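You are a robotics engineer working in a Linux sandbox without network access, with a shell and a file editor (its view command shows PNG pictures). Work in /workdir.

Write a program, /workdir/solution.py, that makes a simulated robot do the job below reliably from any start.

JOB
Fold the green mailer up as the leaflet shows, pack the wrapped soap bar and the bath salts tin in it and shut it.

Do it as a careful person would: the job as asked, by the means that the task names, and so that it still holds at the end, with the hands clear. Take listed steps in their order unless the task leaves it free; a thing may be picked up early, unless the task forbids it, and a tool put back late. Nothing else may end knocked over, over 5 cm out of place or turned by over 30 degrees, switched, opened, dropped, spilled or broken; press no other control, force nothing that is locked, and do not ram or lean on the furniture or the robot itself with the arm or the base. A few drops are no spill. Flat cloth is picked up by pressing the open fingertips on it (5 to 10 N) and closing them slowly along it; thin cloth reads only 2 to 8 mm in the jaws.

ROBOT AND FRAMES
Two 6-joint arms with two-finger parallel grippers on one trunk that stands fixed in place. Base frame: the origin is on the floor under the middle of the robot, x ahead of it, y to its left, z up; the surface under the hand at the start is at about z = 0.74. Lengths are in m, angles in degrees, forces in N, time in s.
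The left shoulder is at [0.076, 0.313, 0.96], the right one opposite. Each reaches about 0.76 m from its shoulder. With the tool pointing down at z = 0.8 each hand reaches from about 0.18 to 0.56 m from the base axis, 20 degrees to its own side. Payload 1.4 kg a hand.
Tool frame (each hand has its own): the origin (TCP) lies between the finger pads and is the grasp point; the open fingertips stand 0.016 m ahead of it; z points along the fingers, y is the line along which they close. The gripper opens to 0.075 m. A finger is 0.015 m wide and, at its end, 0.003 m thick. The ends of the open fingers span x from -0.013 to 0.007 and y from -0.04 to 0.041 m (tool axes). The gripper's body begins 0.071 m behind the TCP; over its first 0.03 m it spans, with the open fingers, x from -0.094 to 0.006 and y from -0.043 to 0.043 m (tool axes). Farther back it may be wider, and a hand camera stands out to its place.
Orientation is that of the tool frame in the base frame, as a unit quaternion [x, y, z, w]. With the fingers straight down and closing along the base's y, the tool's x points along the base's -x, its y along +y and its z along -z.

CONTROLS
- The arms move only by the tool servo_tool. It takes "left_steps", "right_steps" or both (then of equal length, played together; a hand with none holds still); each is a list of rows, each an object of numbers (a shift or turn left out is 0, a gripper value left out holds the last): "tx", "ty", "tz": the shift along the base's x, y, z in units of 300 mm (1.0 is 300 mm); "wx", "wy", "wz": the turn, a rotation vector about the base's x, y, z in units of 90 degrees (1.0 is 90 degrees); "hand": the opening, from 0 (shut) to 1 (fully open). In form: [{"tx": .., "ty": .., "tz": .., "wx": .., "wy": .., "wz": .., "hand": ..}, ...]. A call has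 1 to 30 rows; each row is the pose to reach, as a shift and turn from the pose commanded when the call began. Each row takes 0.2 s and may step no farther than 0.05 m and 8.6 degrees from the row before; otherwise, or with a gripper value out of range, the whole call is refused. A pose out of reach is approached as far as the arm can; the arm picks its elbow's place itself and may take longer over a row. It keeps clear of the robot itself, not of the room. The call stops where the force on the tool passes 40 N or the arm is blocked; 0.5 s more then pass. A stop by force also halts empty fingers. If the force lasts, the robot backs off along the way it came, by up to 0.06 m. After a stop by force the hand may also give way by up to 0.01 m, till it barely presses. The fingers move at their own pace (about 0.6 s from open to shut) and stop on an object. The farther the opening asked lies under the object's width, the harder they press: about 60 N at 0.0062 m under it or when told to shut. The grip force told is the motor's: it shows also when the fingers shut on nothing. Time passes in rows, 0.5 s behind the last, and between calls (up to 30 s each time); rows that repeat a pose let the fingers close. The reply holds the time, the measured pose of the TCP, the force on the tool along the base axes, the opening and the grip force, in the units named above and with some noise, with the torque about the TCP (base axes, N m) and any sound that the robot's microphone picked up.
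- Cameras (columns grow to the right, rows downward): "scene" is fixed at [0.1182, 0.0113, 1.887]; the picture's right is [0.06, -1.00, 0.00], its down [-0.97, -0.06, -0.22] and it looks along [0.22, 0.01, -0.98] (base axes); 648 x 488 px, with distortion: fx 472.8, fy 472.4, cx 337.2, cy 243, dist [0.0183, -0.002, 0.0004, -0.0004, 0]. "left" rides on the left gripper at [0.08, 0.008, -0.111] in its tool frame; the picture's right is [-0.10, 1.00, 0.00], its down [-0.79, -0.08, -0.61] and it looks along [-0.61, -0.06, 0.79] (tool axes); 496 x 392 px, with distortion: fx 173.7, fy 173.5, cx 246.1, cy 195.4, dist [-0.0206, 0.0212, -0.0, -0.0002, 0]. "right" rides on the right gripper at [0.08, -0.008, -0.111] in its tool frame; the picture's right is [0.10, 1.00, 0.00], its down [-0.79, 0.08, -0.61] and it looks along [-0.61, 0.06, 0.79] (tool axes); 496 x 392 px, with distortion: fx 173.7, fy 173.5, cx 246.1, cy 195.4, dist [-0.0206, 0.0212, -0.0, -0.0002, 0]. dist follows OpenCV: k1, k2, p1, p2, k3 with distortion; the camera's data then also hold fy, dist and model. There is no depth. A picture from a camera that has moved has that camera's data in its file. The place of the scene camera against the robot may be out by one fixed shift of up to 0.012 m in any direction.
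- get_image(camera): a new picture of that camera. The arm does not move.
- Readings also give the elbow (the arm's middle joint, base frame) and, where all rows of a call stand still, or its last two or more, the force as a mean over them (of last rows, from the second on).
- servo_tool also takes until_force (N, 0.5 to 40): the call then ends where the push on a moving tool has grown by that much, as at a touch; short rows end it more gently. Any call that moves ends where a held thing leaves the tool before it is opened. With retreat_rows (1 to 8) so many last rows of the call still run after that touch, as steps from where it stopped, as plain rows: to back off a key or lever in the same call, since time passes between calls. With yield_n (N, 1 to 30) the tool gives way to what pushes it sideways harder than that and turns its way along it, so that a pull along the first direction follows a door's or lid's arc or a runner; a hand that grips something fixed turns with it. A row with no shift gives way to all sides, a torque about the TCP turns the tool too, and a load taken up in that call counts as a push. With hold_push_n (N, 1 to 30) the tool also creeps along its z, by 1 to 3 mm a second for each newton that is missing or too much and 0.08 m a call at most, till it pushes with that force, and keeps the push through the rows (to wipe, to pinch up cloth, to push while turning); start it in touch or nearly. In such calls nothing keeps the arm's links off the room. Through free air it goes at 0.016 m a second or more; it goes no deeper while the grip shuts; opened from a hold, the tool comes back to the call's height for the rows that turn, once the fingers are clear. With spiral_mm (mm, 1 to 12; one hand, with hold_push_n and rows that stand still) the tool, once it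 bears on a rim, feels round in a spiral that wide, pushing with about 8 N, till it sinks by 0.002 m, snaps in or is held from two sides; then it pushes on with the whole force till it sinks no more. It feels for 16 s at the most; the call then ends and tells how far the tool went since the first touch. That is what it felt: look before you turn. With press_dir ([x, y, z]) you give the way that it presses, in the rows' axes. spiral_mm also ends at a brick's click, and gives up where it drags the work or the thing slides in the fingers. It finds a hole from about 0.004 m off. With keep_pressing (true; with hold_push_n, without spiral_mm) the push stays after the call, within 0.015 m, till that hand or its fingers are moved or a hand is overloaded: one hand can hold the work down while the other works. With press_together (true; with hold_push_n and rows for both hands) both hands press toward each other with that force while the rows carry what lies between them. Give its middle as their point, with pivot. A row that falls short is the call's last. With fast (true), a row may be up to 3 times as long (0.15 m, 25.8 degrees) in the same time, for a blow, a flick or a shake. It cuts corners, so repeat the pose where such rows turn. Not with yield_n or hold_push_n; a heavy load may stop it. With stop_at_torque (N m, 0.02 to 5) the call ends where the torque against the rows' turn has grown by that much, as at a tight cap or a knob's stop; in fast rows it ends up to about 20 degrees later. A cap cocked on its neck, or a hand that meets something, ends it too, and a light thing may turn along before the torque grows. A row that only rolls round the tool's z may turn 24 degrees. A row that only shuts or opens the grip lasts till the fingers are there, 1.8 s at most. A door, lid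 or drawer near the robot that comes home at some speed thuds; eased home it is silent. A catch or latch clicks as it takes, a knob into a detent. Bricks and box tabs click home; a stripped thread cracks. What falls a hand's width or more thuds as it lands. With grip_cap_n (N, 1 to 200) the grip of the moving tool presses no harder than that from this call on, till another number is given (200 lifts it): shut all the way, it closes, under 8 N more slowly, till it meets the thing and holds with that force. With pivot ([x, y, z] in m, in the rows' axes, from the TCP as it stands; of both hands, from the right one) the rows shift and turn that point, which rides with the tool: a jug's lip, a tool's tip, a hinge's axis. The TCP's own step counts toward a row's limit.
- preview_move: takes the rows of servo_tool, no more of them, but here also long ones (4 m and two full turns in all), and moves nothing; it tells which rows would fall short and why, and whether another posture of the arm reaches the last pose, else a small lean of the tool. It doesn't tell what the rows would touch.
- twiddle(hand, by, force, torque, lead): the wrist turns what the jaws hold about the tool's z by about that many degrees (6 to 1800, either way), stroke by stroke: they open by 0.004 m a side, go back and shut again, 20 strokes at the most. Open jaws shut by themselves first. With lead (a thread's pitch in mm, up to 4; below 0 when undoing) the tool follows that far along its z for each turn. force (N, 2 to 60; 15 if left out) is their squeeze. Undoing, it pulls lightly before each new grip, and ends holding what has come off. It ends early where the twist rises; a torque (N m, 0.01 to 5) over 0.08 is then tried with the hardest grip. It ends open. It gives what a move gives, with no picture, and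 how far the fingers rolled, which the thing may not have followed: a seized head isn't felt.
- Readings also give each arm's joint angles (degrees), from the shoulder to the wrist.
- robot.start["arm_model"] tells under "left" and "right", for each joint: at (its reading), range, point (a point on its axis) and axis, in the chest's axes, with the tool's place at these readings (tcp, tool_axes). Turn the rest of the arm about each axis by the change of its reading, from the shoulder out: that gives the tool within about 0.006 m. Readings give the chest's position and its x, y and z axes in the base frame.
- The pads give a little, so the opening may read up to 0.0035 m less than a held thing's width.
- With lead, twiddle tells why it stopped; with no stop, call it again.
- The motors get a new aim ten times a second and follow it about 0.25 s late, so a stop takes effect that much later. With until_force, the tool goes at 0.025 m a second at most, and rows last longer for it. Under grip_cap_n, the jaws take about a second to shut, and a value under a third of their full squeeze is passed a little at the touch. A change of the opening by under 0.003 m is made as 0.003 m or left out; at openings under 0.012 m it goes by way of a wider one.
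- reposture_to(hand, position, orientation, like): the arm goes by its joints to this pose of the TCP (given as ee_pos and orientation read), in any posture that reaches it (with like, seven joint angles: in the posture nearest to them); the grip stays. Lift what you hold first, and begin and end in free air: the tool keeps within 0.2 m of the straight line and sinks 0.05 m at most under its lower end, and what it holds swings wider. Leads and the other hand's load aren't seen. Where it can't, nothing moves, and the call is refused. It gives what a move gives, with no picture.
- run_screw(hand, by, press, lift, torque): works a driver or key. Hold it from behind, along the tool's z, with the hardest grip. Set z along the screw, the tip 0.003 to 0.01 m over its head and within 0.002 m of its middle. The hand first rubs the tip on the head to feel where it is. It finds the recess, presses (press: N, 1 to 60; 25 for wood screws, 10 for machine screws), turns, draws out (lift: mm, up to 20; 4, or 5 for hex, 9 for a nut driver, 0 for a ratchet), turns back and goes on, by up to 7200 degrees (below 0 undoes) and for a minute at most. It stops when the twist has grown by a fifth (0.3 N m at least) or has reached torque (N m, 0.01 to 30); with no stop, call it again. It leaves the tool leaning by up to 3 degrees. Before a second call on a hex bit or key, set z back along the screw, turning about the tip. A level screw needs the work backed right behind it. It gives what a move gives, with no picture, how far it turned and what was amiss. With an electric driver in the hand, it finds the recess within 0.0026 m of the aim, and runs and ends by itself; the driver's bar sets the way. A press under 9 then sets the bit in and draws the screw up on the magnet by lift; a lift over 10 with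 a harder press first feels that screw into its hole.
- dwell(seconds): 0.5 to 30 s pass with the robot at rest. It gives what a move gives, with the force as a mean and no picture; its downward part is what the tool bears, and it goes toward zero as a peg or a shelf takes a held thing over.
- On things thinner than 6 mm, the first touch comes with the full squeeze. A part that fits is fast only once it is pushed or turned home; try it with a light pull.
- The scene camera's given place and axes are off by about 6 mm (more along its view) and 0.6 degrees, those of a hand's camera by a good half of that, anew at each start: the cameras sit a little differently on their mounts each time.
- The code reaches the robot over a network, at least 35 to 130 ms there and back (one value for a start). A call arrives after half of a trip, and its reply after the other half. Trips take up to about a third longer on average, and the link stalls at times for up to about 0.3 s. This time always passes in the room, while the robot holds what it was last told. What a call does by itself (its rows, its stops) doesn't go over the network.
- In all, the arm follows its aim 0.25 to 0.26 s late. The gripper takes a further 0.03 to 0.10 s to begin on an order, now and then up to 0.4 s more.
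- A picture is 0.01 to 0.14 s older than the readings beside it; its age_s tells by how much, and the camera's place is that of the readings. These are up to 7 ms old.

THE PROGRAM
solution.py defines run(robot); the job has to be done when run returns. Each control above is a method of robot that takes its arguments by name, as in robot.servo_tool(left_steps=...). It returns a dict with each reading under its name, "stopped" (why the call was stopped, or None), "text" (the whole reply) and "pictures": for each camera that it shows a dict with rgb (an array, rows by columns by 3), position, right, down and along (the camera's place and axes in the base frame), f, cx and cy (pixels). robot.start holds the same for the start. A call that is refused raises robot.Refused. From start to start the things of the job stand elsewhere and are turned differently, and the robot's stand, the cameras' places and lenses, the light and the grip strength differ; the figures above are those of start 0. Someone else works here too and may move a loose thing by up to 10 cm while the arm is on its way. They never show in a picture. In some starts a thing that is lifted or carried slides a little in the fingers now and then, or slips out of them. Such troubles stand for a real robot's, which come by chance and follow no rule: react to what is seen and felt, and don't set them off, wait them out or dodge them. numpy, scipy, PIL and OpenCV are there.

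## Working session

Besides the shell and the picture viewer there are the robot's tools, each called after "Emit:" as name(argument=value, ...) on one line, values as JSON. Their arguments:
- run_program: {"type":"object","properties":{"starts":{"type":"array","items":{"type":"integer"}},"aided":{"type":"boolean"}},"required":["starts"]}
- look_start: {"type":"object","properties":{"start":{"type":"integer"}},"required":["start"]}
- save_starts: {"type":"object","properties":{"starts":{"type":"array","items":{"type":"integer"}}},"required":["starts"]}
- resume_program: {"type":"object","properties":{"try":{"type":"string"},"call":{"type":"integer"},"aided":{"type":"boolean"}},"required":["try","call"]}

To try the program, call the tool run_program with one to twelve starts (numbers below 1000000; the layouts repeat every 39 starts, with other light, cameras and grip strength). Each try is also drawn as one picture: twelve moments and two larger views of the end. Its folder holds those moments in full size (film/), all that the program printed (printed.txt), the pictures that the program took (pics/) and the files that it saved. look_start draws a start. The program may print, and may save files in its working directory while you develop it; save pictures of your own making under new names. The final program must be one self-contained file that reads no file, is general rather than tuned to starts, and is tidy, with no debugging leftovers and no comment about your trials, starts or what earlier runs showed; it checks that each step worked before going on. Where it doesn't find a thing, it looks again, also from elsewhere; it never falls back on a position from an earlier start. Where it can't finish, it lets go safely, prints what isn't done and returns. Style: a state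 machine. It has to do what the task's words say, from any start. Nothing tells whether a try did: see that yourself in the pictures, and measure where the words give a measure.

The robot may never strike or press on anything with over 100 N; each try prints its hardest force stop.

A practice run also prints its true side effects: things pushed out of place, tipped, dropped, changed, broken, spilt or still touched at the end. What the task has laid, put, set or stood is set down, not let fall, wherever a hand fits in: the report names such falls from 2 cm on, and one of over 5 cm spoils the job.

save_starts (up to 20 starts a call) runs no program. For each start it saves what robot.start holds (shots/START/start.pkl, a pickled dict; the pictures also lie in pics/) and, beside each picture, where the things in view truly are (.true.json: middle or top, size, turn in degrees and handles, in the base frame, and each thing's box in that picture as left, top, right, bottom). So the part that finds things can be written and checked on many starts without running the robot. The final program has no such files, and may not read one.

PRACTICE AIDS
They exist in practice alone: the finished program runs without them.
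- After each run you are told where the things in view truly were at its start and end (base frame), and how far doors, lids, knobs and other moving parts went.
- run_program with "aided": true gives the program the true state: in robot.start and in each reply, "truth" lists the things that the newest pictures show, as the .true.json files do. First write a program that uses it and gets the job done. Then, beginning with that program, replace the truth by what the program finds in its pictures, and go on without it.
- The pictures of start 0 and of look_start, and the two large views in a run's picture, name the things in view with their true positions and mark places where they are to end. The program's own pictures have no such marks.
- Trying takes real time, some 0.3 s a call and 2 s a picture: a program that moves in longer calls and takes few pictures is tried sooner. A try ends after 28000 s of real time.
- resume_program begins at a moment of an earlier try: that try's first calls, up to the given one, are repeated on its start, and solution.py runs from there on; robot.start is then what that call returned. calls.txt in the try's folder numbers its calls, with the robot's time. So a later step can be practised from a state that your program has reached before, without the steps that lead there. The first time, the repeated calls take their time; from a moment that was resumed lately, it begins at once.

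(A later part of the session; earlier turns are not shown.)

```bash
cd /workdir && cat src/e_model.py src/g_job.py
```

```text
# ---------------------------------------------------------------- the mailer's shape

def _panels():
    """The flat blank in mm, x to the right and y toward the lid.

    For each panel: the panel it hangs on, a point of its crease, the crease's axis, its outline.
    """
    ear = [(88.4, 58.5), (137, 58.5), (139.5, 61), (139.5, 101), (115, 114.5), (88.4, 116.5)]
    notch = [(-10.5, -117.6), (-7.4, -110.2), (0, -107.1), (7.4, -110.2), (10.5, -117.6)]
    corner = [(77.7, 227.3), (77.7, 263), (76, 271.5), (71.2, 279), (64, 283.8), (55.5, 285.5)]
    panels = {
        'base': (None, None, None, [(-90.8, -56), (90.8, -56), (90.8, 56), (-90.8, 56)]),
        'front': ('base', (0, -56), (-1, 0), [(-88.4, -56), (-88.4, -117.6), *notch, (88.4, -117.6), (88.4, -56)]),
        'back': ('base', (0, 56), (1, 0), [(-88.4, 56), (88.4, 56), (88.4, 118), (-88.4, 118)]),
        'lid': ('back', (0, 118), (1, 0), [(-82.6, 118), (82.6, 118), (82.6, 227.3), (-82.6, 227.3)]),
        'tuck': ('lid', (0, 227.3), (1, 0), corner + [(-x, y) for x, y in corner[::-1]])}
    for side, s in (('R', 1), ('L', -1)):
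        for name, parent, x, outline in (
                ('outer', 'base', 90.8, [(90.8, -56), (152.8, -56), (152.8, 56), (90.8, 56)]),
                ('top', 'outer' + side, 152.8, [(152.8, -53.6), (157.6, -53.6), (157.6, 53.6), (152.8, 53.6)]),
                ('inner', 'top' + side, 157.6, [(157.6, -53.6), (217, -50.5), (217, 50.5), (157.6, 53.6)]),
                ('earF', 'front', 88.4, [(x, -y) for x, y in ear[::-1]]),
                ('earB', 'back', 88.4, ear),
                ('wing', 'lid', 82.6, [(82.6, 122), (95, 124), (110, 134), (124, 150), (135.5, 167), (135.5, 204),
                                       (82.6, 223.5)])):
            panels[name + side] = (parent, (s * x, 0), (0, -s), [(s * a, b) for a, b in outline[::s]])
    return panels


PANELS = _panels()
NAMES = list(PANELS)
OUTLINE = {name: np.array([mm(x, y, 0) for x, y in panel[3]]) for name, panel in PANELS.items()}


def _along(outline, step):
    """Points along an outline, and its direction at each."""
    points, ways = [], []
    for a, b in zip(outline, np.roll(outline, -1, 0)):
        count = max(1, int(np.linalg.norm(b - a) / step))
        points += [a + (b - a) * (k + 0.5) / count for k in range(count)]
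        ways += [unit(b - a)] * count
    return np.array(points), np.array(ways)


_RIMS = [_along(OUTLINE[name], 0.005) for name in NAMES]
RIM, RIM_WAY = (np.vstack(part) for part in zip(*_RIMS))
RIM_PANEL = np.concatenate([np.full(len(points), i) for i, (points, _) in enumerate(_RIMS)])
FINE_OUTLINE = {name: np.array([a + (b - a) * k / 4 for a, b in zip(Q, np.roll(Q, -1, 0)) for k in range(4)])
                for name, Q in OUTLINE.items()}


def _flat_map():
    numbers = np.full((640, 640), -1, np.int16)
    for i, name in enumerate(NAMES):
        cv2.fillPoly(numbers, [np.round((OUTLINE[name][:, :2] * 1000 + 320) * 16).astype(np.int32)], i, shift=4)
    return numbers


def panel_at(points, numbers=_flat_map()):
    """The number of the panel at each of these points of the flat blank, or -1."""
    cells = np.clip(points[..., :2] * 1000 + 320.5, 0, 639).astype(int)
    return numbers[cells[..., 1], cells[..., 0]]


def lineage(name):
    """A panel and those that it hangs on."""
    return [name] + lineage(PANELS[name][0]) if name else []


RIM_CUT = panel_at(RIM + 0.0018 * np.cross(RIM_WAY, UP)) < 0            # cut edges, as against creases
RIM_HANGS_ON = np.array([[crease in lineage(name) for crease in NAMES] for name in NAMES])[RIM_PANEL]


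class Mailer:
    """The mailer's pose and the angle of each crease, in degrees from flat."""

    def __init__(self, pose, angles=None):
        self.pose = pose
        self.angles = {name: 0.0 for name in NAMES[1:]} | (angles or {})
        self.panels = {'base': pose}
        for name, (parent, point, axis, _) in list(PANELS.items())[1:]:
            R, point = turn((*axis, 0), self.angles[name]), mm(*point, 0)
            self.panels[name] = self.panels[parent] @ Pose(point - R @ point, R)
        self.R = np.array([panel.R for panel in self.panels.values()])
        self.t = np.array([panel.t for panel in self.panels.values()])

    @staticmethod
    def lying(x, y, yaw, angles=None):
        return Mailer(Pose((x, y, TABLE + CARD / 2), rz(yaw)), angles)

    @property
    def yaw(self):
        return heading(self.pose.R[:, 0])

    def folded(self, **angles):
        return Mailer(self.pose, self.angles | angles)

    def at(self, x, y, z=0.0, panel='base'):
        """The place of a point given in mm in a panel's flat coordinates."""
        return self.panels[panel](mm(x, y, z))

    def way(self, x, y, z=0.0, panel='base'):
        return self.panels[panel].R @ vec(x, y, z)

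    def outlines(self):
        return [self.panels[name](OUTLINE[name]) for name in NAMES]

    def pierced(self, panel, points):
        """How far (mm) these points reach through a panel from its outer face."""
        local = self.panels[panel].inverse()(points)
        hull = cv2.convexHull(OUTLINE[panel][:, :2].astype(np.float32))[:, 0]
        edge, to = np.roll(hull, -1, 0) - hull, local[:, None, :2] - hull
        within = (edge[:, 0] * to[..., 1] >= edge[:, 1] * to[..., 0]).all(1)
        return 1000 * (local[within, 2].max(initial=0) + CARD / 2)

    def rim(self, chosen=slice(None)):
        """Points along all outlines, and the outlines' direction there."""
        R, t = self.R[RIM_PANEL[chosen]], self.t[RIM_PANEL[chosen]]
        return np.einsum('nij,nj->ni', R, RIM[chosen]) + t, np.einsum('nij,nj->ni', R, RIM_WAY[chosen])

    def hides(self, points, eye):
        """Which of these points a panel hides from the eye."""
        local, eye = (points - self.t[:, None]) @ self.R, (eye - self.t[:, None]) @ self.R
        beyond = local[..., 2] * np.sign(eye[..., 2]) < -0.7 * CARD
        crossing = eye + (local - eye) * (eye[..., 2] / np.where(beyond, eye[..., 2] - local[..., 2], 1))[..., None]
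        return (beyond & (panel_at(crossing) == np.arange(len(NAMES))[:, None])).any(0)

    def silhouette(self, view):
        mask = np.zeros((view.h, view.w), np.uint8)
        for name in NAMES:
            points = (view.pose.inverse() @ self.panels[name])(FINE_OUTLINE[name])
            points = points[points[:, 2] > 0.01]
            if len(points) > 2:
                cv2.fillPoly(mask, [np.round(view.lens(points) * 16).astype(np.int32)], 1, shift=4)
        return mask


# ---------------------------------------------------------------- the job

LEFT, RIGHT = -1, 1
HAND = {LEFT: 'left', RIGHT: 'right'}
LETTER = {LEFT: 'L', RIGHT: 'R'}
EDGE_PUSHES = (4.6, 4.0, 5.2, 3.5, 4.8, 5.8, 3.0)
PINS = {'front': (14, 44, (54, -4, 50), 22), 'on lid': (45, 145, (30, 28, 80), 20), 'lid': (-12, -34, (28, 28, 90), 17), 'wall': (28, 24, (30, 8, 90), 20),
        'side': (48, -18, (8, 12, 0), 16), 'flap': (48, -22, (8, 12, 0), 22), 'wing': (40, -18, (15, 0, 90), 14)}
FRONT_PLAN = {10: (22, 6, 90, 40, -108), 45: (30, 16, 90, 40, -108), 90: (36, 25, 95, 42, -108),
              125: (42, 30, 105, 62, -106)}
FRONT_EAR_PLAN = {0: (20, 25, 90, 129, -72), 35: (25, 22, 90, 128, -80), 80: (50, 8, 80, 125, -92),
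                  150: (38, -12, 80, 122, -76)}
BACK_EAR_PLAN = {0: (60, 10, 0, 128, 90), 80: (45, 30, 0, 128, 99), 150: (25, 53, 0, 128, 79)}
BACK_PLAN = {0: (74, 3, 0, 78, 86)}
ASTRIDE = (35, 26, 90)
DRAG_SPOTS = [(-190, -25), (190, -25), (-190, 30), (190, 30), (-115, -85), (115, -85), (-115, 85), (115, 85),
              (-110, 185), (110, 185), (0, 255), (0, 170), (0, 0), (0, -85)]
ASIDE_DEPTHS = {LEFT: (0.5, 0.45, 0.4), RIGHT: (0.37, 0.33, 0.29)}
ASIDE_HEADINGS = {LEFT: (5,), RIGHT: (20, 50, 80, -20)}
PACKED_AT = {'soap': (-20, 3, 90), 'tin': (38, 0, 180)}
LOOKOUTS = [(0.27, 0.36, 0.95, -25), (0.36, 0.36, 0.93, 25), (0.40, 0.25, 0.99, -20), (0.30, 0.22, 0.97, -80)]
HOME = Mailer.lying(0.38, 0.0, -86).pose
PLACES = sorted((Mailer.lying(0.38 + 0.012 * i, 0.025 * j, -86 + 4 * k).pose
                 for i in range(-5, 9) for j in range(-3, 8) for k in range(-6, 6)),
                key=lambda pose: gap(pose, HOME))
AMPLE = 10.0                  # slack beyond this is of no further use
SIDE_VIEWS = [(30, 5, 85), (10, 5, 70), (-10, 10, 50)]
FREE_DOUBT, PRESSED_DOUBT, SCENE_DOUBT = (0.0015, 0.4), (0.006, 2.0), (0.0015, 0.08)    # of a camera's pose: m, degrees
CREASE = 0.8                  # a crease's stiffness, in N m per radian and metre
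YIELD, SET = 15.0, 0.6        # a crease keeps about this share of what it is bent beyond this angle
CREASE_LENGTH = {name: np.ptp(OUTLINE[name] @ vec(*PANELS[name][2], 0)) for name in NAMES[1:]}


def steps(first, last, size):
    return np.linspace(first, last, max(1, int(np.ceil(abs(last - first) / size))) + 1)


def between(table, at):
    """The row of a table of rows by number, interpolated."""
    return [np.interp(at, list(table), column) for column in np.transpose(list(table.values()))]


def ear_name(s, wall):
    return f'ear{wall[0].upper()}{LETTER[s]}'


def hand_axes(yaw, out=0.0, roll=0.0):
    """Fingers down with the camera on the side opposite the heading yaw; out tilts them toward that heading."""
    return rz(yaw) @ ry(-out) @ rx(roll) @ DOWN


class Job:
    def __init__(self, robot):
        self.rig = Rig(robot)
        self.box = self.table = None
        self.things = {'soap': Thing('soap', LEFT, 0.046), 'tin': Thing('tin', RIGHT, 0.051)}
        self.pinned = None
        self.attempt = 0
        self.loose = set()                        # the creases that have been bent and can still give

    def park_key(self, name, grip=None):
        side = self.rig.arms[name].side
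        return Key((0.27, side * 0.36, 0.95), hand_axes(-side * 25), grip)

    def park(self, *names, grip=None):
        self.rig.move(speed=0.2, settle=1, **{name: self.park_key(name, grip) for name in names or SIDES})

    def survey(self):
        rig = self.rig
        self.park(grip=OPENING)
        views = [rig.look(name) for name in ('scene', *SIDES)]
        blank, score = search_blank(views)
        note('search', blank.pose.t, blank.yaw, score)
        shots = []
        for name in SIDES:
            side = rig.arms[name].side
            for x, y, z, yaw, out, roll in ((0.33, 0.10, 0.92, -20, 0, 0), (0.30, 0.02, 0.86, 10, 20, -15),
                                            (0.40, 0.02, 0.87, -50, 15, 15), (0.36, -0.03, 0.86, -90, 25, 0),
                                            (0.28, 0.04, 0.85, -100, -5, -15), (0.38, 0.12, 0.85, -110, 10, 25),
                                            (0.35, 0.14, 0.85, -45, -10, -10)):
                rig.move(speed=0.2, settle=2, **{name: Key((x, side * y, z), hand_axes(side * yaw, out, side * roll))})
                shots.append(rig.look(name))
            self.park(name)
        self.box = calibrate(rig, blank, shots)
        scene = rig.look('scene')
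        rig.gains = balance([*shots, scene], self.box)
        if locate_camera(scene, self.box, (16, 10, 5, 3, 3)) is not None:
            rig.scene_pose = scene.pose
        note('blank', self.box.pose.t, self.box.yaw, 'scene', scene.pose.minus(scene.told))
        views = [*shots, scene, *[rig.look(name) for name in SIDES]]
        for thing in self.things.values():
            if not thing.find(views):
                self.search(thing)
        self.table = Table(views, self.box, self.things.values())
        self.surveyed(views)

    def aside(self, thing):
        return np.linalg.norm(thing.pose.t - self.spot_for(thing)) < 0.04

    def see(self, pose=None, **angles):
        """Brings the mailer's model up to date from pictures.

        pose is where it has been slid to, and angles gives the expected angle and the range of each crease that has
        been worked on.  For those, the free hands also look from the side.
        """
        rig = self.rig
        self.loose |= set(angles)
        free = [s for s in HAND if not self.pinned or self.pinned[0] != s]
        sights = [Sight(rig.look(HAND[s]), FREE_DOUBT if s in free else PRESSED_DOUBT) for s in HAND]
        above = Sight(rig.look('scene'), SCENE_DOUBT)
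        lookouts = {}
        for s in free if angles else ():
            keys = (self.key(s, 180, y, 105, (32, front, twist)) for y, front, twist in SIDE_VIEWS)
            lookouts[HAND[s]] = next((key for key in keys if self.slack(s, key) > 4), self.ready(s))
        if lookouts:
            rig.move(speed=0.2, settle=2, **lookouts)
            sights += [Sight(rig.look(name), FREE_DOUBT) for name in lookouts]
            rig.move(speed=0.2, settle=0, **{HAND[s]: self.ready(s) for s in free})
        self.box, share = track([*sights, above], self.box, pose or self.box.pose, angles, self.loose)
        return share

    def withdraw(self):
        """Lets go, and takes both hands away along their fingers and upward."""
        self.pinned = None
        for s, name in HAND.items():
            here = self.rig.here(name)
            here.grip = min(OPENING, self.rig.width(name) + 0.016)
            back = self.backed(here, 0.05)
            high = self.raised(back, max(0.0, 0.9 - back.pose.t[2]))
            for keys in ([here, here, here], [back], [high], [self.park_key(name)]):
                try:
                    self.go(s, keys, speed=0.1)
                except Trouble:
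                    continue
            self.rig.realign(name)
```

```bash
cd /workdir && cat src/h_fold.py src/i_walls.py
```

```text
    # ------------------------------------------------------------ hand poses about the mailer

    def axes(self, s, lean):
        """The axes of the hand on side s, for lean = (outward, toward the robot, twist).

        Upright and untwisted, the fingers close across the mailer's width and the camera is toward the robot;
        twisted by 90 degrees, the camera is on the hand's own side.
        """
        return self.box.pose.R @ rx(lean[1]) @ ry(s * lean[0]) @ rz(s * lean[2]) @ aim(-UP, (0, -1, 0))

    def key(self, s, x, y, z, lean, grip=0.0, **more):
        """A key at a place given in mm in the mailer's axes, with x counted toward the hand's own side."""
        return Key(self.box.at(s * x, y, z), self.axes(s, lean), grip, **more)

    def go(self, s, keys, **more):
        self.rig.move(**{HAND[s]: keys}, **more)

    def ready(self, s, grip=0.0):
        """Beside the mailer, with a good view of it."""
        return self.key(s, 190, -30, 110, (18, 5, 10), grip)

    @staticmethod
    def backed(key, by):
        """The key drawn back along the fingers."""
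        return Key(key.pose(vec(0, 0, -by)), key.pose.R, key.grip)

    @staticmethod
    def raised(key, by):
        return Key(key.pose.t + by * UP, key.pose.R, key.grip)

    def let_up(self, s):
        """The keys that take the pressing fingers off without dragging what they press on."""
        pose = self.rig.tip(HAND[s])
        return [Key(pose.t, pose.R, push=self.rig.keys[HAND[s]].push * UP / 3), Key(pose.t + 0.015 * UP, pose.R)]

    def over_pin(self, s, purpose):
        x, y, lean, _ = PINS[purpose]
        return self.key(s, max(x, 10) + 5, (y if y > 118 else min(y, 0)) - 12, 100, lean)

    def unpin(self, then=None):
        """Takes the hand that holds the mailer down away."""
        if self.pinned:
            (s, purpose), self.pinned = self.pinned, None
            self.go(s, [*self.let_up(s), self.over_pin(s, purpose), then or self.ready(s)], settle=0 if then else 1)

    def pin(self, s, purpose):
        """Holds the base down with the shut fingers of this hand, out of the way of the other one's work."""
        if self.pinned == (s, purpose):
            return
        x, y, lean, force = PINS[purpose]
        over = self.over_pin(s, purpose)
        self.unpin(over if self.pinned and self.pinned[0] == s else None)
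        self.pinned = (s, purpose)
        self.go(s, [over, self.key(s, x, y, 40, lean), self.key(s, x, y, 12, lean),
                    self.key(s, x, y, 3, lean, speed=0.04), self.key(s, x, y, 1, lean, push=-force * UP, wait=1)],
                squeeze=40)
        before = self.box.pose
        self.see()
        if gap(before, self.box.pose) > 0.012:
            raise Moved('the mailer had been moved')

    # ------------------------------------------------------------ folding

    def tip_up(self, s, panel, edge, lever, end):
        """Bends an edge, lever mm from its crease, up off the table to this angle, against the other hand's hold.

        The open hand stands astride the edge.  One corner of its outer fingertip pushes on the edge and takes it a
        little way up by friction; then the hand rolls and twists, which brings the other corner under the board.
        """
        box, name, holding = self.box, HAND[s], self.rig.keys[HAND[-s]]
        out = box.way(0, -1) if panel == 'front' else box.way(s, 0)
        start, opening = box.at(s * edge[0], edge[1], 0, panel) * (1, 1, 0) + (TABLE + 0.002) * UP, 0.066
        force = EDGE_PUSHES[self.attempt % len(EDGE_PUSHES)]

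        def axes(roll, twist):
            return self.axes(s, (roll, 6, 90 - twist) if panel == 'front' else (6, roll, twist))

        corner = vec(-0.007, np.sign(axes(0, 0)[:, 1] @ out) * opening / 2, 0)

        def key(height, lean, push=0.0, gap=0.0, down=0.0, up=0.0, speed=0.04, wait=0):
            place = start + ((gap - lever + np.sqrt(lever ** 2 - height ** 2)) * out + (height + up) * UP) / 1000
            return Key(place - axes(*lean) @ corner, axes(*lean), opening, -push * out - down * UP, wait, speed)

        def braced(*keys):
            self.rig.move(**{name: list(keys), HAND[-s]: [
                Key(holding.pose.t, holding.pose.R, push=holding.push - 0.7 * out * (key.push @ out)) for key in keys]})
            return 1000 * self.rig.tip(name)(corner)

        level, rolled, under, height = (-4, 4), (19, 4), (19, -8), 7
        self.go(s, [key(0, level, gap=9, up=70, speed=None), key(0, level, gap=9, up=10, speed=0.1), key(0, level, gap=8),
                    key(0, level, gap=8, down=3)])
        first = braced(key(0, level, 0.3 * force, down=3), key(0, level, 0.7 * force, down=3),
                       key(0, level, force, down=3, wait=2), key(0, level, force, down=0.8, wait=1))
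        for _ in range(3):
            gone = braced(key(height, level, force)) - first
            if gone[2] > 4.4:
                break
            height += 5.2 - gone[2]
        note('      lift', force, np.round([gone @ out, gone[2], height], 1))
        if gone @ out > -10:
            gone = braced(key(height, rolled, force), key(height, rolled, force, wait=1), key(height, under, force)) - first
            note('      rolled', np.round([gone @ out, gone[2]], 1))
        if gone @ out > -10:
            heights = lever * sin(steps(14, end, 8))
            braced(*[key(height, under, 3.2) for height in heights])
            self.peek(s, 'tipped')
            height = heights[-1]
        braced(key(height, under, speed=0.1), key(0, under, gap=9, up=height + 8, speed=0.1))
        self.go(s, [key(0, under, gap=12, up=85, speed=None), self.ready(s)])

    def on_face(self, s, panel, plan, angle, rest, gap=0.0, speed=0.06):
        """The key at which the shut fingers hold a panel at this angle by its outer face.

        plan gives, for some angles, the hand's lean and the point of the panel that the fingertips bear on.
        """
        bent = self.box.folded(**{panel: angle})
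        *lean, x, y = between(plan, angle)
        _, crease, axis, outline = PANELS[panel]
        lever = abs(np.cross((*axis, 0), mm(s * x, y, 0) - mm(*crease, 0))[2])
        sprung = np.clip(angle - rest, 0, YIELD + (1 - SET) * (angle - YIELD)) if angle > 0 else 0
        force = CREASE * CREASE_LENGTH[panel] * np.radians(sprung) / lever
        R = self.axes(s, lean)
        gap += bent.pierced(panel, Pose(bent.at(s * x, y, 0, panel), R)(FINGERS))
        return Key(bent.at(s * x, y, -gap, panel), R, 0.0, force * bent.way(0, 0, 1, panel), speed=speed)

    def press_over(self, s, panel, plan, start, end, hold, **others):
        """With the fingers behind a panel: folds it from start to end, holds it, and lets it spring back gently."""
        rest, sprung_to = self.box.angles[panel], SET * (end - YIELD) - 10
        self.go(s, [self.on_face(s, panel, plan, a, rest) for a in steps(start, end, 8)])
        self.rig.trim(HAND[s], self.box.folded(**{panel: end}).way(0, 0, 1, panel)[None])
        self.peek(s, f'pressed {panel} {end}')
        self.rig.wait(hold)
        back = [self.on_face(s, panel, plan, a, sprung_to + 22, speed=0.09) for a in steps(end, sprung_to, 10)]
        self.go(s, [*back, self.backed(back[-1], 0.07), self.ready(s)])
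        self.see(**{panel: (88, 30)}, **others)

    def fold(self, s, panel, plan, end, hold, **others):
        """Reaches behind a panel that stands off the table and folds it to this angle."""
        rest = self.box.angles[panel]
        behind = self.on_face(s, panel, plan, rest - 6, rest, gap=8)
        start = self.raised(behind, 0.07) if behind.pose.R[2, 2] < -0.7 else self.backed(behind, 0.045)
        self.go(s, [start, behind], settle=0)
        self.press_over(s, panel, plan, rest - 6, end, hold, **others)


    # ------------------------------------------------------------ the front and back walls

    def lift_front(self):
        self.pin(RIGHT, 'front')
        self.tip_up(LEFT, 'front', (50, -117.6), 61.6, 45)
        self.see(front=(16, 18))

    def lift_wing(self):
        self.pin(RIGHT, 'on lid')
        self.tip_up(LEFT, 'wingL', (135.5, 187), 53, 55)
        self.see(wingL=(24, 26))

    def on_wing(self, back, lid, wing, grip, force=0.0, low=0.0, out=0.0, **more):
        """The key at which the left hand has the lid's left wing between its fingers."""
        box, slant = self.box.folded(back=back, lid=lid, wingL=wing), -14
        R = aim(box.way(cos(slant), sin(slant), 0, 'wingL'), box.way(0, -1, 0, 'wingL'))
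        return Key(box.at(-94 - out * cos(slant), 180 - out * sin(slant), -low, 'wingL'), R, grip,
                   force * box.way(0, 0, 1, 'back'), **more)

    def fold_back_wall(self):
        """Takes the lid by its raised wing and folds the back wall over with it, the lid staying upright."""
        self.pin(RIGHT, 'lid')
        lid, key = 18, self.on_wing
        under = key(0, lid, 42, 0.046, low=16, out=3).pose
        self.go(LEFT, [Key(under.t + self.box.way(*mm(x, y, z)), under.R, 0.046, speed=speed)
                       for x, y, z, speed in ((-45, -20, 70, None), (-34, 0, 14, 0.08), (-30, 0, 3, 0.04), (0, 0, 3, 0.04))])
        self.go(LEFT, [key(3, lid + 5, 37, 0.02, low=5, speed=0.04), key(5, lid + 10, 30, 0.006, speed=0.04)])
        self.go(LEFT, key(5, lid + 10, 30, 0.0, wait=5), squeeze=40)
        self.peek(LEFT, 'gripped')
        self.go(LEFT, [key(a, lid + 12, 26, 0.0, 0.8) for a in steps(10, 55, 10)] +
                [key(a, np.interp(a, (55, 160), (lid + 12, -68)), np.interp(a, (55, 160), (24, 10)), 0.0,
                     np.interp(a, (140, 160), (2, 3.5)))
                 for a in steps(63, 160, 10)], speed=0.08)
        self.rig.trim('left', self.box.folded(back=160).way(0, 0, 1, 'back')[None])
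        self.peek(LEFT, 'back over')
        self.rig.wait(12)
        self.go(LEFT, [key(a, np.interp(a, (88, 160), (-24, -68)), 10, 0.0,
                           np.interp(a, (88, 160), (0, 2))) for a in steps(150, 88, 10)], speed=0.08)
        self.go(LEFT, [key(88, -24, 10, 0.04, wait=3), key(88, -24, 15, 0.04, out=65),
                       self.key(LEFT, 220, 60, 150, (50, 0, 20)), self.ready(LEFT)])
        self.see(back=(86, 25), lid=(-30, 25), wingL=(8, 20), earBL=(-10, 30), earBR=(-10, 30))

    def fold_front_wall(self):
        """Pushes the raised front wall up by its edge, then over by its face."""
        self.pin(RIGHT, 'wall')
        box, rest = self.box, self.box.angles['front']

        def key(angle, gap, push=0.0, down=0.0, lift=0.0, speed=0.04):
            edge = box.folded(front=angle).at(-40, -117.6, 0, 'front')
            return Key(edge + box.way(0, -gap / 1000) + (lift - 0.008) * UP,
                       self.axes(LEFT, between(FRONT_PLAN, angle)[:3]), 0.0,
                       push * box.way(0, 1, 0.5 * (angle > rest)) - down * UP, speed=speed)

        self.go(LEFT, [key(rest, 10, lift=0.07, speed=None), key(rest, 10, lift=0.02, speed=0.08), key(rest, 10),
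                       key(rest, 10, 0, 1), key(rest, 2, 3, 1), key(rest, 2, 3)])
        self.go(LEFT, [key(a, 2, np.interp(a, (40, 60), (3, 2.5))) for a in steps(rest, 60, 5)])
        self.peek(LEFT, '60')
        self.press_over(LEFT, 'front', FRONT_PLAN, 70, 150, 10, earFL=(-10, 30), earFR=(-10, 30))

    def touch_up(self, s, panel):
        """Pushes a wall that leans outward upright."""
        self.pin(-s, 'side')
        rest, plan = self.box.angles[panel], FRONT_PLAN if panel == 'front' else BACK_PLAN
        behind = self.on_face(s, panel, plan, rest - 4, rest, gap=7)
        start = self.backed(behind, 0.05)
        self.go(s, [start, behind, *[self.on_face(s, panel, plan, a, rest - 12) for a in (rest, 97)]])
        self.rig.trim(HAND[s], self.box.way(0, 1)[None], most=0.006)
        self.peek(s, 'touch up')
        self.go(s, [behind, start, self.ready(s)])
        self.see(**{panel: (88, 12)})

    # ------------------------------------------------------------ the side walls

    def fold_ear(self, s, wall):
        self.pin(-s, 'side')
        plan = FRONT_EAR_PLAN if wall == 'front' else BACK_EAR_PLAN
        self.fold(s, ear_name(s, wall), plan, 156, 5, **{wall: (self.box.angles[wall] - 3, 15)})

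    def lift_flap(self, s):
        self.pin(-s, 'flap')
        top, inner = 'top' + LETTER[s], 'inner' + LETTER[s]
        self.tip_up(s, inner, (217, -18), 62, 58)
        self.see(**{top: (8, 10), inner: (8, 16)})

    def on_flap(self, s, outer, top, inner, reach, side, force, opening=0.0, off=3.5, **more):
        """The key at which one finger bears on the inner wall, reach mm from its crease, with these creases' angles."""
        letter = LETTER[s]
        box = self.box.folded(**{'outer' + letter: outer, 'top' + letter: top, 'inner' + letter: inner})
        R = self.axes(s, (side, 12, 0))
        out = R[:, 1] * np.sign(R[:, 1] @ box.way(s, 0))
        way = unit(box.way(0, 0, 1, 'top' + letter) + box.way(0, 0, 1, 'inner' + letter))
        return Key(box.at(s * (157.6 + reach), -8, -off, 'inner' + letter) + out * opening / 2000, R, opening / 1000,
                   force * way, **more)

    def roll_side(self, s):
        """Slides under the raised flap, stands the outer wall up and rolls the inner wall in over the ears."""
        def flap(*a, **more):
            return self.on_flap(s, *a, **more)

        self.pin(-s, 'side')
        clicks = self.rig.clicks
        self.go(s, [self.key(s, 245, -20, 60, (30, 10, 0)), self.key(s, 236, -8, 14, (54, 10, 0)),
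                    *[self.key(s, x, -8, z, (54, 10, 0), speed=0.05) for x, z in ((230, 4), (200, 3), (170, 4))]])
        self.go(s, [flap(15, 10, 42, 11, 52, 1.5), flap(35, 10, 40, 11, 45, 1.5), flap(55, 10, 35, 11, 38, 1.5),
                    flap(75, 10, 32, 10, 32, 1.5), flap(91, 12, 28, 10, 28, 1.5)], speed=0.06)
        self.peek(s, 'outer up')
        self.go(s, [flap(91, 35, 28, 10, 24, 3.5, 38, wait=2), flap(91, 65, 28, 10, 18, 4, 38, off=2.5),
                    flap(91, 92, 28, 10, 10, 4, 38, off=1.5), flap(90, 90, 45, 22, 5, 3, 38, off=1)], speed=0.04)
        self.peek(s, '135')
        self.go(s, [flap(90, 90, 60, 32, 2, 2.5, 30, off=1), flap(90, 90, 75, 40, 0, 2, 22, off=1)], speed=0.04)
        self.peek(s, 'rolled')
        self.go(s, [self.key(s, 88.4, y, z, (0, front, 0), 0.018)
                    for y, z, front in ((-8, 22, 15), (10, 30, 35), (30, 30, 52))], speed=0.06)
        self.peek(s, 'leaned')
        lean = (0, 52, 0)
        for force in (12, 16):
            self.go(s, self.key(s, 88.4, 30, 28, lean, wait=7), squeeze=3)
            self.peek(s, 'pinched')
            self.go(s, self.key(s, 88.4, 30, 21, lean, push=-force * UP, wait=3), speed=0.02)
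            self.peek(s, 'pressed')
            self.go(s, self.key(s, 88.4, 30, 28, lean, 0.016, wait=2), speed=0.04)
            if self.rig.clicks >= clicks + 2:
                break
        self.go(s, [self.key(s, 88.4, 30, 30, lean, 0.03, wait=1), self.key(s, 88.4, 0, 90, (0, 40, 0), 0.03),
                    self.ready(s)], squeeze=40)
        wall, ears = [name + LETTER[s] for name in ('outer', 'top', 'inner')], [ear_name(s, 'front'), ear_name(s, 'back')]
        if self.rig.clicks > clicks:
            self.lock(*wall, *ears, *(() if self.loose & {ear_name(-s, 'front')} else ('front', 'back')))
            self.see()
        else:
            self.see(**dict.fromkeys(wall, (88, 45)))

    def lock(self, *creases):
        """Notes that these creases are held square from now on."""
        self.box = self.box.folded(**dict.fromkeys(creases, 90.0))
        self.loose -= set(creases)
```

```bash
cd /workdir && cat src/j_lid.py src/k_move.py
```

```text
    # ------------------------------------------------------------ the lid's flaps

    def on_tuck(self, lid, tuck, grip, out=0.0, askew=0.0, **more):
        """The key at which the left hand has the tuck flap's left end between its fingers."""
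        box, slant = self.box.folded(lid=lid, tuck=tuck), 15
        R = box.panels['tuck'].R @ ry(askew) @ aim((cos(slant), -sin(slant), 0), (0, -1, 0))
        return Key(box.at(-58, 249, 0, 'tuck') - R[:, 2] * out / 1000, R, grip, **more)

    def fold_tuck(self, end=112):
        """Takes the tuck flap by its end and rolls it over."""
        self.pin(RIGHT, 'side')
        lid, tuck, key = self.box.angles['lid'], self.box.angles['tuck'], self.on_tuck
        self.go(LEFT, [key(lid + 12, tuck - 12, 0.06, 90, 22), key(lid + 4, tuck, 0.06, 45, 18),
                       key(lid + 4, tuck, 0.06, 0, 8, speed=0.06), key(lid + 5, tuck, 0.03)])
        self.go(LEFT, key(lid + 5, tuck, 0.0, wait=5), squeeze=40)
        self.peek(LEFT, 'tuck gripped')
        self.go(LEFT, [key(np.interp(a, (60, end), (lid + 5, 66 - end)), a, 0.0) for a in steps(tuck, end, 10)],
                speed=0.08)
        self.peek(LEFT, 'tuck over')
        self.rig.wait(2)
        rest = SET * (end - YIELD)
        self.go(LEFT, [key(np.interp(a, (rest, end), (lid, 66 - end)), a, 0.0) for a in steps(end, rest, 10)], speed=0.08)
        self.go(LEFT, [key(lid, rest, 0.03, wait=2, speed=0.08), key(lid, rest, 0.03, 45, speed=0.08),
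                       key(lid + 8, rest, 0.03, 80, 15), self.ready(LEFT)])
        self.see(tuck=(58, 30), lid=(lid, 15))

    def at_wing(self, s, out, front, opening, **more):
        """The key at which the foremost fingertip stands this far (mm) out from the wing's crease and before the lid."""
        box, slant = self.box, 5
        R = box.panels['lid'].R @ ry(-s * 15) @ aim((-s * cos(slant), -sin(slant), 0), (0, -1, 0))
        across = R[:, 1] * np.sign(R[:, 1] @ box.way(0, 0, 1, 'lid'))
        return Key(box.at(s * (82.6 + out), 173, front, 'lid') - across * opening / 2000, R, opening / 1000, **more)

    def fold_wing(self, s, gap=21, hold=6):
        """Sweeps a wing round with one finger, the other passing behind the lid, and pinches it over."""
        self.pin(-s, 'side' if s == LEFT else 'wing')
        rest, lid = self.box.angles['wing' + LETTER[s]], self.box.angles['lid']

        def key(*a, **more):
            return self.at_wing(s, *a, **more)

        behind = 53 * sin(rest) - 20
        self.go(s, [key(110, behind + 40, 10), key(85, behind, 10), key(42, behind, 10, speed=0.08)])
        sweep = [key(42 * cos(a) + 2, 42 * sin(a) + np.interp(a, (0, 20, 45, 75, 100), (-2, 8, 10, 3, 0)),
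                     np.interp(a, (20, 75), (10, 56))) for a in steps(rest, 105, 15)]
        self.go(s, sweep, speed=0.06)
        self.peek(s, 'swept')
        self.go(s, [key(-24, 32, 48), key(-31, 22, 34)], speed=0.05, squeeze=20)
        self.peek(s, 'under')
        self.go(s, key(-36, gap - 10, gap, wait=2), speed=0.04)
        self.peek(s, 'pinched')
        self.rig.wait(hold)
        self.go(s, [key(-30, 24, 36), key(-12, 38, 50), key(12, 40, 50), key(70, 50, 50)], speed=0.08)
        self.go(s, self.ready(s))
        self.see(lid=(lid - 3, 15), **{'wing' + LETTER[s]: (92, 30)})

    # ------------------------------------------------------------ shutting

    def on_lid(self, lid, force, gap=0.0, reach=95, drag=0.0, **more):
        """The key at which the left hand's shut fingers hold the lid at this angle by its outer face."""
        box, R = self.box.folded(lid=lid), self.axes(LEFT, (42, np.interp(lid, (-35, 0), (12, 0)), 0))
        gap += box.pierced('lid', Pose(box.at(0, 118 + reach, 0, 'lid'), R)(FINGERS))
        return Key(box.at(0, 118 + reach, -gap, 'lid'), R, 0.0, force * box.way(0, -drag, 1, 'lid'), **more)

    def crease_lid(self):
        """Swings the lid down, its wings going inside, while the other hand keeps the mailer from sliding."""
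        self.unpin()
        lid, lean = self.box.angles['lid'], (38, 23, 100)

        def swing(first, last):
            return [self.on_lid(a, np.interp(a, (lid, 10), (0, 1)), 0, np.interp(a, (0, 85), (98, 75)), np.interp(a, (0, 25), (0, 1)))
                    for a in steps(first, last, 10)]

        behind = self.on_lid(lid, 0, 12)
        self.rig.move(left=[self.key(LEFT, 160, 100, 200, (42, 10, 0)),
                            Key(behind.pose.t + self.box.way(-0.06, 0.01, 0.05), behind.pose.R), behind],
                      right=[self.key(RIGHT, 60, -100, 100, lean), self.key(RIGHT, -8, -78, 38, lean), self.key(RIGHT, -8, -60, 36, lean)])
        self.peek(-1, 'behind')
        self.rig.move(speed=0.06, left=swing(lid, 30), right=self.key(RIGHT, -8, -60, 36, lean, push=self.box.way(0, 0.6)))
        self.peek(-1, '30')
        self.go(RIGHT, [self.key(RIGHT, -8, -75, 36, lean), self.key(RIGHT, 90, -90, 90, lean), self.ready(RIGHT)])
        self.peek(-1, 'alone')
        self.go(LEFT, swing(30, 74), speed=0.06)
        self.peek(-1, '74')
        self.rig.wait(3)
        back = [self.on_lid(a, 0.5, 0, 75) for a in (60, 45, 30, 22)]
        self.go(LEFT, [*back, self.raised(back[-1], 0.05), self.ready(LEFT)], speed=0.08)
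        self.see(lid=(42, 25))

    def astride(self, lid, tuck, force, gap=0.0, **more):
        """The key at which the right hand has one fingertip on the tuck flap and the other on or over the lid."""
        box, opening = self.box.folded(lid=lid, tuck=tuck), 0.046
        across = box.way(0, cos(ASTRIDE[1]), sin(ASTRIDE[1]))
        reach = ((opening - 0.003) * -across @ box.way(0, 0, 1, 'lid')) / sin(tuck)
        tip = box.at(0, 227.3 + (38 if tuck < 95 else min(42, 1000 * reach)), -1 - gap, 'tuck')
        return Key(tip + across * opening / 2, self.axes(RIGHT, ASTRIDE), opening, force * box.way(0, 0, 1, 'tuck'), **more)

    def over_lid(self, lid, force, gap=0.0, **more):
        """The key at which the rear finger of the open right hand holds the lid down."""
        box, opening = self.box.folded(lid=lid), 0.072
        across = box.way(0, cos(ASTRIDE[1]), sin(ASTRIDE[1]))
        return Key(box.at(0, 186, -2 - gap, 'lid') - across * opening / 2, self.axes(RIGHT, ASTRIDE), opening,
                   force * box.way(0, 0, 1, 'lid'), **more)

    def tuck_in(self):
        """With the left hand behind the mailer, the right one bends the tuck flap in and takes the lid down."""
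        lid, tuck, lean = self.box.angles['lid'], self.box.angles['tuck'], (48, 0, 90)
        self.go(LEFT, [self.key(LEFT, 140, 110, 100, lean), self.key(LEFT, -50, 116, 40, lean), self.key(LEFT, -60, 112, 8, lean),
                     self.key(LEFT, -60, 90, 4, lean, speed=0.04), self.key(LEFT, -60, 90, 2, lean, push=-6 * UP)])
        start = self.astride(lid, tuck, 0, 12)
        self.go(RIGHT, [self.backed(start, 0.06), start])
        self.peek(1, 'at tuck')
        self.go(RIGHT, [self.astride(lid, tuck + 15, 0.8), self.astride(min(lid, 44), 90, 1.6), self.astride(44, 114, 2.2)],
                speed=0.04)
        self.peek(1, 'bent')
        self.go(RIGHT, [self.astride(56, 115, 2.1), self.astride(65, 112, 1.8)], speed=0.04)
        self.peek(1, 'entered')
        self.go(RIGHT, [self.over_lid(68, 0.8, wait=2), self.over_lid(78, 1.5), self.over_lid(90, 3), self.over_lid(91, 6)],
                speed=0.04)
        self.peek(1, 'down')
        self.rig.wait(6)
        self.go(RIGHT, [*self.let_up(RIGHT), self.over_lid(90, 0, 70), self.ready(RIGHT)])
        self.go(LEFT, [*self.let_up(LEFT), self.key(LEFT, -45, 115, 40, lean), self.key(LEFT, 60, 110, 150, lean), self.ready(LEFT)])
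        self.see(lid=(91, 45), tuck=(88, 35))

    # ------------------------------------------------------------ sliding the mailer

    def stop_toward(self, goal):
        """Where to slide the mailer next, on a way to the goal that keeps it off what stands at the back."""
        now, rim = self.box.pose, self.box.pose.inverse()(self.box.rim()[0][::3])

        def cost(a, b):
            step = b.minus(a)
            nearness = [max(0, 0.02 - self.table.clearance(a.nudged(step * k)(rim))) for k in np.linspace(0.1, 1, 10)]
            return 0.01 + gap(a, b) * (1 + 200 * sum(nearness))

        stops = [Pose(a.t + vec(dx, dy, 0), b.R) for a in (now, goal) for b in (now, goal)
                 for dx in (0, -0.03, -0.06) for dy in (0, 0.05) if a.t[0] + dx > max(0.29, self.table.near + 0.05)]
        stop = min((s for s in stops if gap(now, s) > 0.025), key=lambda s: cost(now, s) + cost(s, goal), default=goal)
        step = (stop if cost(now, stop) + cost(stop, goal) < cost(now, goal) else goal).minus(now)
        return now.nudged(step / max(1, np.linalg.norm(step[:3]) / 0.12, abs(step[5]) / np.radians(30)))

    def drag(self, goal, force=7.0):
        """Slides the blank to this pose with a fingertip of each hand pressed on it; tells whether there was a hold."""
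        box, step = self.box, goal.minus(self.box.pose)
        low = max(map(abs, box.angles.values())) < 40
        spots = [spot for spot in DRAG_SPOTS
                 if sum(abs(box.angles[name]) for name in lineage(NAMES[panel_at(mm(*spot))])[:-1]) < 7]
        poses = [box.pose.nudged(step * k) for k in np.linspace(0, 1, 4)]
        options = {s: [] for s in HAND}
        for s, spot in itertools.product(HAND, spots if low else DRAG_SPOTS[:2]):
            track = np.array([pose(mm(*spot, 2)) for pose in poses])
            for R in [hand_axes(s * 40, out) for out in (4, 20, -12)] if low else \
                    [self.axes(s, lean) for lean in ((10, 0, 45), (18, 0, 80), (18, 25, 45))]:
                slack = self.slack(s, *[Key(point, R, push=-force * UP) for point in track])
                options[s].append((min(12, slack), track, R))
        pairs = [(min(a[0], b[0]) + 15 * min((a[1] - b[1])[:, 1].min(), 0.34), a, b)
                 for a in options[LEFT] for b in options[RIGHT]
                 if (a[1] - b[1])[:, 1].min() > 0.22 and min(a[0], b[0]) > 3]
        if not pairs:
            return False
        holds = dict(zip(SIDES, max(pairs, key=lambda pair: pair[0])[1:]))
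        self.rig.move(squeeze=40, **{name: [Key(track[0] + 0.07 * UP, R, 0.0), Key(track[0] + 0.014 * UP, R, speed=0.1),
                                            Key(track[0], R, speed=0.025), Key(track[0], R, push=-force * UP, wait=1)]
                                     for name, (_, track, R) in holds.items()})
        for name in SIDES: rep(self, name, 'down')
        self.rig.move(speed=0.07, **{name: [Key(point + self.rig.tip(name).t - track[0] + 0.001 * UP, R,
                                                push=force * (0.3 * unit(track[-1] - track[0]) - UP)) for point in track]
                                     for name, (_, track, R) in holds.items()})
        for name in SIDES:
            rep(self, name, 'dragged')
            self.rig.trim(name, np.eye(3)[:2], 0.004, 0.03)
        for name in SIDES: rep(self, name, 'trimmed')
        self.rig.move(**{name: [*self.let_up(s), self.raised(self.rig.here(name), 0.09)] for s, name in HAND.items()})
        self.see(goal)
        return True

    def tow(self, goal):
        """Slides the half-made mailer to this pose by its front wall."""
        box, s = self.box, LEFT if self.box.pose.t[1] > -0.02 else RIGHT
        R, step = self.axes(s, (15, 94 - box.angles['front'], 90)), goal.minus(box.pose)
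        hold = Key(box.at(s * 36, -98, 0, 'front'), R, 0.036, speed=0.06)
        held = [box.pose.nudged(step * k) @ box.pose.inverse() @ hold.pose for k in np.linspace(0, 1, 4)]
        self.go(s, [self.backed(hold, 0.07), hold])
        self.go(s, Key(hold.pose.t, R, 0.0, wait=5), squeeze=40)
        self.go(s, [*[Key(pose.t + 0.003 * UP, pose.R) for pose in held], Key(held[-1].t, held[-1].R)], speed=0.06)
        self.rig.trim(HAND[s], np.eye(3)[:2], 0.003)
        free = Key(held[-1].t, held[-1].R, 0.036, wait=3)
        self.box = Mailer(goal, box.angles)
        self.go(s, [free, self.backed(free, 0.07), self.ready(s)])
        self.see(goal)

    def bring(self, goal, slack):
        """Slides the mailer, stroke by stroke, till it is near the goal and has about as much slack as there."""
        self.unpin()
        enough = min(slack(goal), AMPLE) - 3
        for _ in range(12):
            left = gap(self.box.pose, goal)
            if left < 0.007 or left < 0.02 and slack(self.box.pose) > enough:
                break
            stop = self.stop_toward(goal)
            if self.box.angles['front'] > 65:
                self.tow(stop)
            elif not any(self.drag(self.box.pose.nudged(stop.minus(self.box.pose) * k)) for k in (1, 0.5, 0.25)):
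                raise Trouble('there is no hold to slide the blank by')
        if gap(self.box.pose, goal) > 0.03:
            raise Trouble('the mailer does not slide to its place')
        self.rig.move(**{name: self.ready(s) for s, name in HAND.items()})
        self.see()

    # ------------------------------------------------------------ the soap and the tin

    def best_heading(self, s, point, headings, tilt):
        """Of these headings of the hand at a point on the table: the best one's slack, and that heading."""
        def slack(yaw):
            return self.slack(s, *[Key(point + z * UP, hand_axes(yaw, tilt)) for z in (0.005, 0.07)])
        return max(((min(slack(yaw), 14), yaw) for yaw in headings), key=lambda pair: pair[0])

    def grasp_for(self, thing, tilt):
        """The slack and the heading of the best grasp of a thing with the fingers tilted so."""
        s, point = thing.side, thing.pose.t
        outward = heading(point - self.rig.arms[HAND[s]].points[0])
        if thing.round:
            return self.best_heading(s, point, [outward + s * a for a in (0, 25, -25, 50, 75, 100)], tilt)
        along = wrap(2 * (heading(thing.pose.R[:, 0]) - outward)) / 2
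        return self.best_heading(s, point, [outward + along, outward + along - np.copysign(180, along)], tilt)

    def search(self, thing):
        """Finds a thing anew, looking from one place after another."""
        name, side = HAND[thing.side], -thing.side
        views = [self.rig.look(camera) for camera in ('scene', *SIDES)]
        for x, y, z, yaw in LOOKOUTS:
            if thing.find(views):
                return
            self.rig.move(**{name: Key((x, side * y, z), hand_axes(side * yaw, 10), OPENING)})
            views = [self.rig.look(name), self.rig.look('scene')]
        if not thing.find(views):
            raise Trouble(f'the {thing.name} is nowhere to be seen')

    def hover(self, thing, R):
        """Looks at a thing from close by; tells whether it still lies about where it lay."""
        s = thing.side
        over = thing.pose.t + np.interp(-R[2, 2], (0.75, 0.9), (0.16, 0.085)) * UP - 0.02 * R[:, 2]
        back = unit((self.rig.arms[HAND[s]].points[0] - over) * (1, 1, 0))
        keys = [Key(over + back * d, R, OPENING) for d in np.arange(0, 0.17, 0.02)]
        self.go(s, next((key for key in keys if self.slack(s, key) > 3), keys[-1]), speed=0.2, settle=2)
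        score, pose = thing.fit([self.rig.look(HAND[s])], thing.pose.t, 0.024, 0.06)
        note('hover', thing.name, round(score, 2), pose.minus(thing.pose))
        same = score > 0.3 and abs(pose.R[:, 0] @ thing.pose.R[:, 0]) > cos(20)
        if score > 0.3:
            thing.pose = pose
        else:
            self.search(thing)
        return same

    def pick(self, thing, yaw, tilt):
        """Takes hold of a thing, and gives the heading that the hand then has."""
        s, before = thing.side, thing.pose
        if not self.hover(thing, hand_axes(yaw, tilt)):
            raise Moved(f'the {thing.name} had been moved')
        yaw += wrap(2 * np.degrees(thing.pose.minus(before)[5])) / 2
        hold = Key(thing.pose.t + 0.0055 * UP, hand_axes(yaw, tilt), OPENING, speed=0.05)
        self.go(s, [self.raised(hold, 0.05), self.raised(hold, 0.028), hold])
        self.go(s, Key(hold.pose.t, hold.pose.R, 0.0, wait=7), squeeze=20)
        self.check_grip(thing)
        return yaw

    def check_grip(self, thing):
        if abs(self.rig.width(HAND[thing.side]) - thing.width + 0.001) > 0.004:
            raise Moved(f'the {thing.name} is not in the fingers')

    def set_down(self, thing, point, R):
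        """Lowers the held thing till it stands, and lets go of it."""
        s, foot, opening = thing.side, point + 0.0055 * UP, thing.width + 0.008
        self.go(s, [Key(foot + 0.01 * UP, R, speed=0.08), Key(foot, R, push=-2 * UP, speed=0.03, wait=1)])
        self.check_grip(thing)
        self.go(s, [Key(foot, R, opening, wait=3), Key(foot + 0.09 * UP, R, opening, speed=0.08)])
        thing.pose = Pose(vec(*point[:2], TABLE), rz(0 if thing.round else heading(R[:, 1]) - 90))

    def draw_near(self, thing, toward):
        """Slides a thing that is too far to grasp with the shut fingertips on its top."""
        s = thing.side
        outward = heading(thing.pose.t - self.rig.arms[HAND[s]].points[0])
        for tilt in (44, 52, 60):
            R = hand_axes(outward, tilt) @ rz(-s * 90)
            if self.slack(s, *[Key(thing.pose.t + z * UP, R) for z in (0.02, 0.07)]) > 10:
                break
        if not self.hover(thing, hand_axes(outward, 42)):
            raise Moved(f'the {thing.name} had been moved')
        top, shift = thing.pose.t + (thing.HEIGHT + 0.003) * UP, 0.13 * unit(toward - thing.pose.t)
        self.go(s, [Key(top + 0.05 * UP, R, 0.0), Key(top + 0.01 * UP, R), Key(top, R, push=-5 * UP, speed=0.03, wait=1),
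                    Key(top + shift, R, push=10 * shift - 5 * UP, speed=0.06), Key(top + shift + 0.07 * UP, R)], squeeze=40)
        self.search(thing)

    def put_aside(self, thing):
        """Takes a thing to its own side of the table, where it is out of the way and easy to take."""
        s, spot = thing.side, self.spot_for(thing)
        for tilt in (20, 35, 5, -10):
            (here, yaw), (there, end) = self.grasp_for(thing, tilt), self.best_heading(s, spot, ASIDE_HEADINGS[s], tilt)
            if min(here, there) > 7:
                break
        else:
            return self.draw_near(thing, (spot + vec(0.45, -s * 0.2, TABLE)) / 2)
        yaw = self.pick(thing, yaw, tilt)
        start = thing.pose.t
        self.go(s, [Key(start + (spot - start) * k + 0.022 * UP, hand_axes(yaw + (end - yaw) * k, tilt), speed=speed)
                    for k, speed in ((0, 0.05), (0.33, 0.12), (0.67, 0.12), (1, 0.12))])
        self.set_down(thing, spot, hand_axes(end, tilt))
        self.hover(thing, hand_axes(end, tilt))

    def spot_for(self, thing):
        s = thing.side
        spots = [vec(max(x, self.table.near + 0.06), -s * 0.47, TABLE) for x in ASIDE_DEPTHS[s]]
        return max(spots, key=lambda spot: self.best_heading(s, spot, ASIDE_HEADINGS[s], 20)[0])

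    def packing_keys(self, thing):
        """The way of the hand that holds a thing, from beside the mailer to the thing's place in it."""
        x, y, turned = PACKED_AT[thing.name]
        point, R = self.box.at(x, y, CARD * 500), hand_axes(self.box.yaw + turned, 20)
        return [Key(self.box.at(thing.side * 170, 0, 100), R), Key(point + 0.09 * UP, R), Key(point + 0.0055 * UP, R)]

    def pack(self, thing):
        s = thing.side
        self.unpin()
        slack, yaw = self.grasp_for(thing, 20)
        if slack < 4:
            self.put_aside(thing)
            raise Moved(f'the {thing.name} lay awkwardly')
        yaw = self.pick(thing, yaw, 20)
        beside, over, down = self.packing_keys(thing)
        end, lifted = yaw + wrap(heading(over.pose.R[:, 1]) - 90 - yaw), thing.pose.t + 0.03 * UP
        self.go(s, [Key(lifted, hand_axes(yaw, 20), speed=0.06),
                    Key((lifted + beside.pose.t) / 2, hand_axes((yaw + end) / 2, 20)), beside, over], speed=0.12)
        self.check_grip(thing)
        self.rig.trim(HAND[s], np.eye(3)[:2], 0.002)
        self.set_down(thing, down.pose.t - 0.0055 * UP, down.pose.R)
        score, thing.pose = thing.fit([self.rig.look(HAND[s])], thing.pose.t, 0.024)
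        note('packed', thing.name, round(score, 2), self.box.pose.inverse()(thing.pose.t))
        self.go(s, [beside, self.ready(s)])
        self.see()
        if score < 0.25:
            self.search(thing)

    def holds(self, thing):
        """Whether the thing lies in the mailer."""
        x, y, _ = np.abs(self.box.pose.inverse()(thing.outline())).max(0)
        return x < 0.09 and y < 0.06
```

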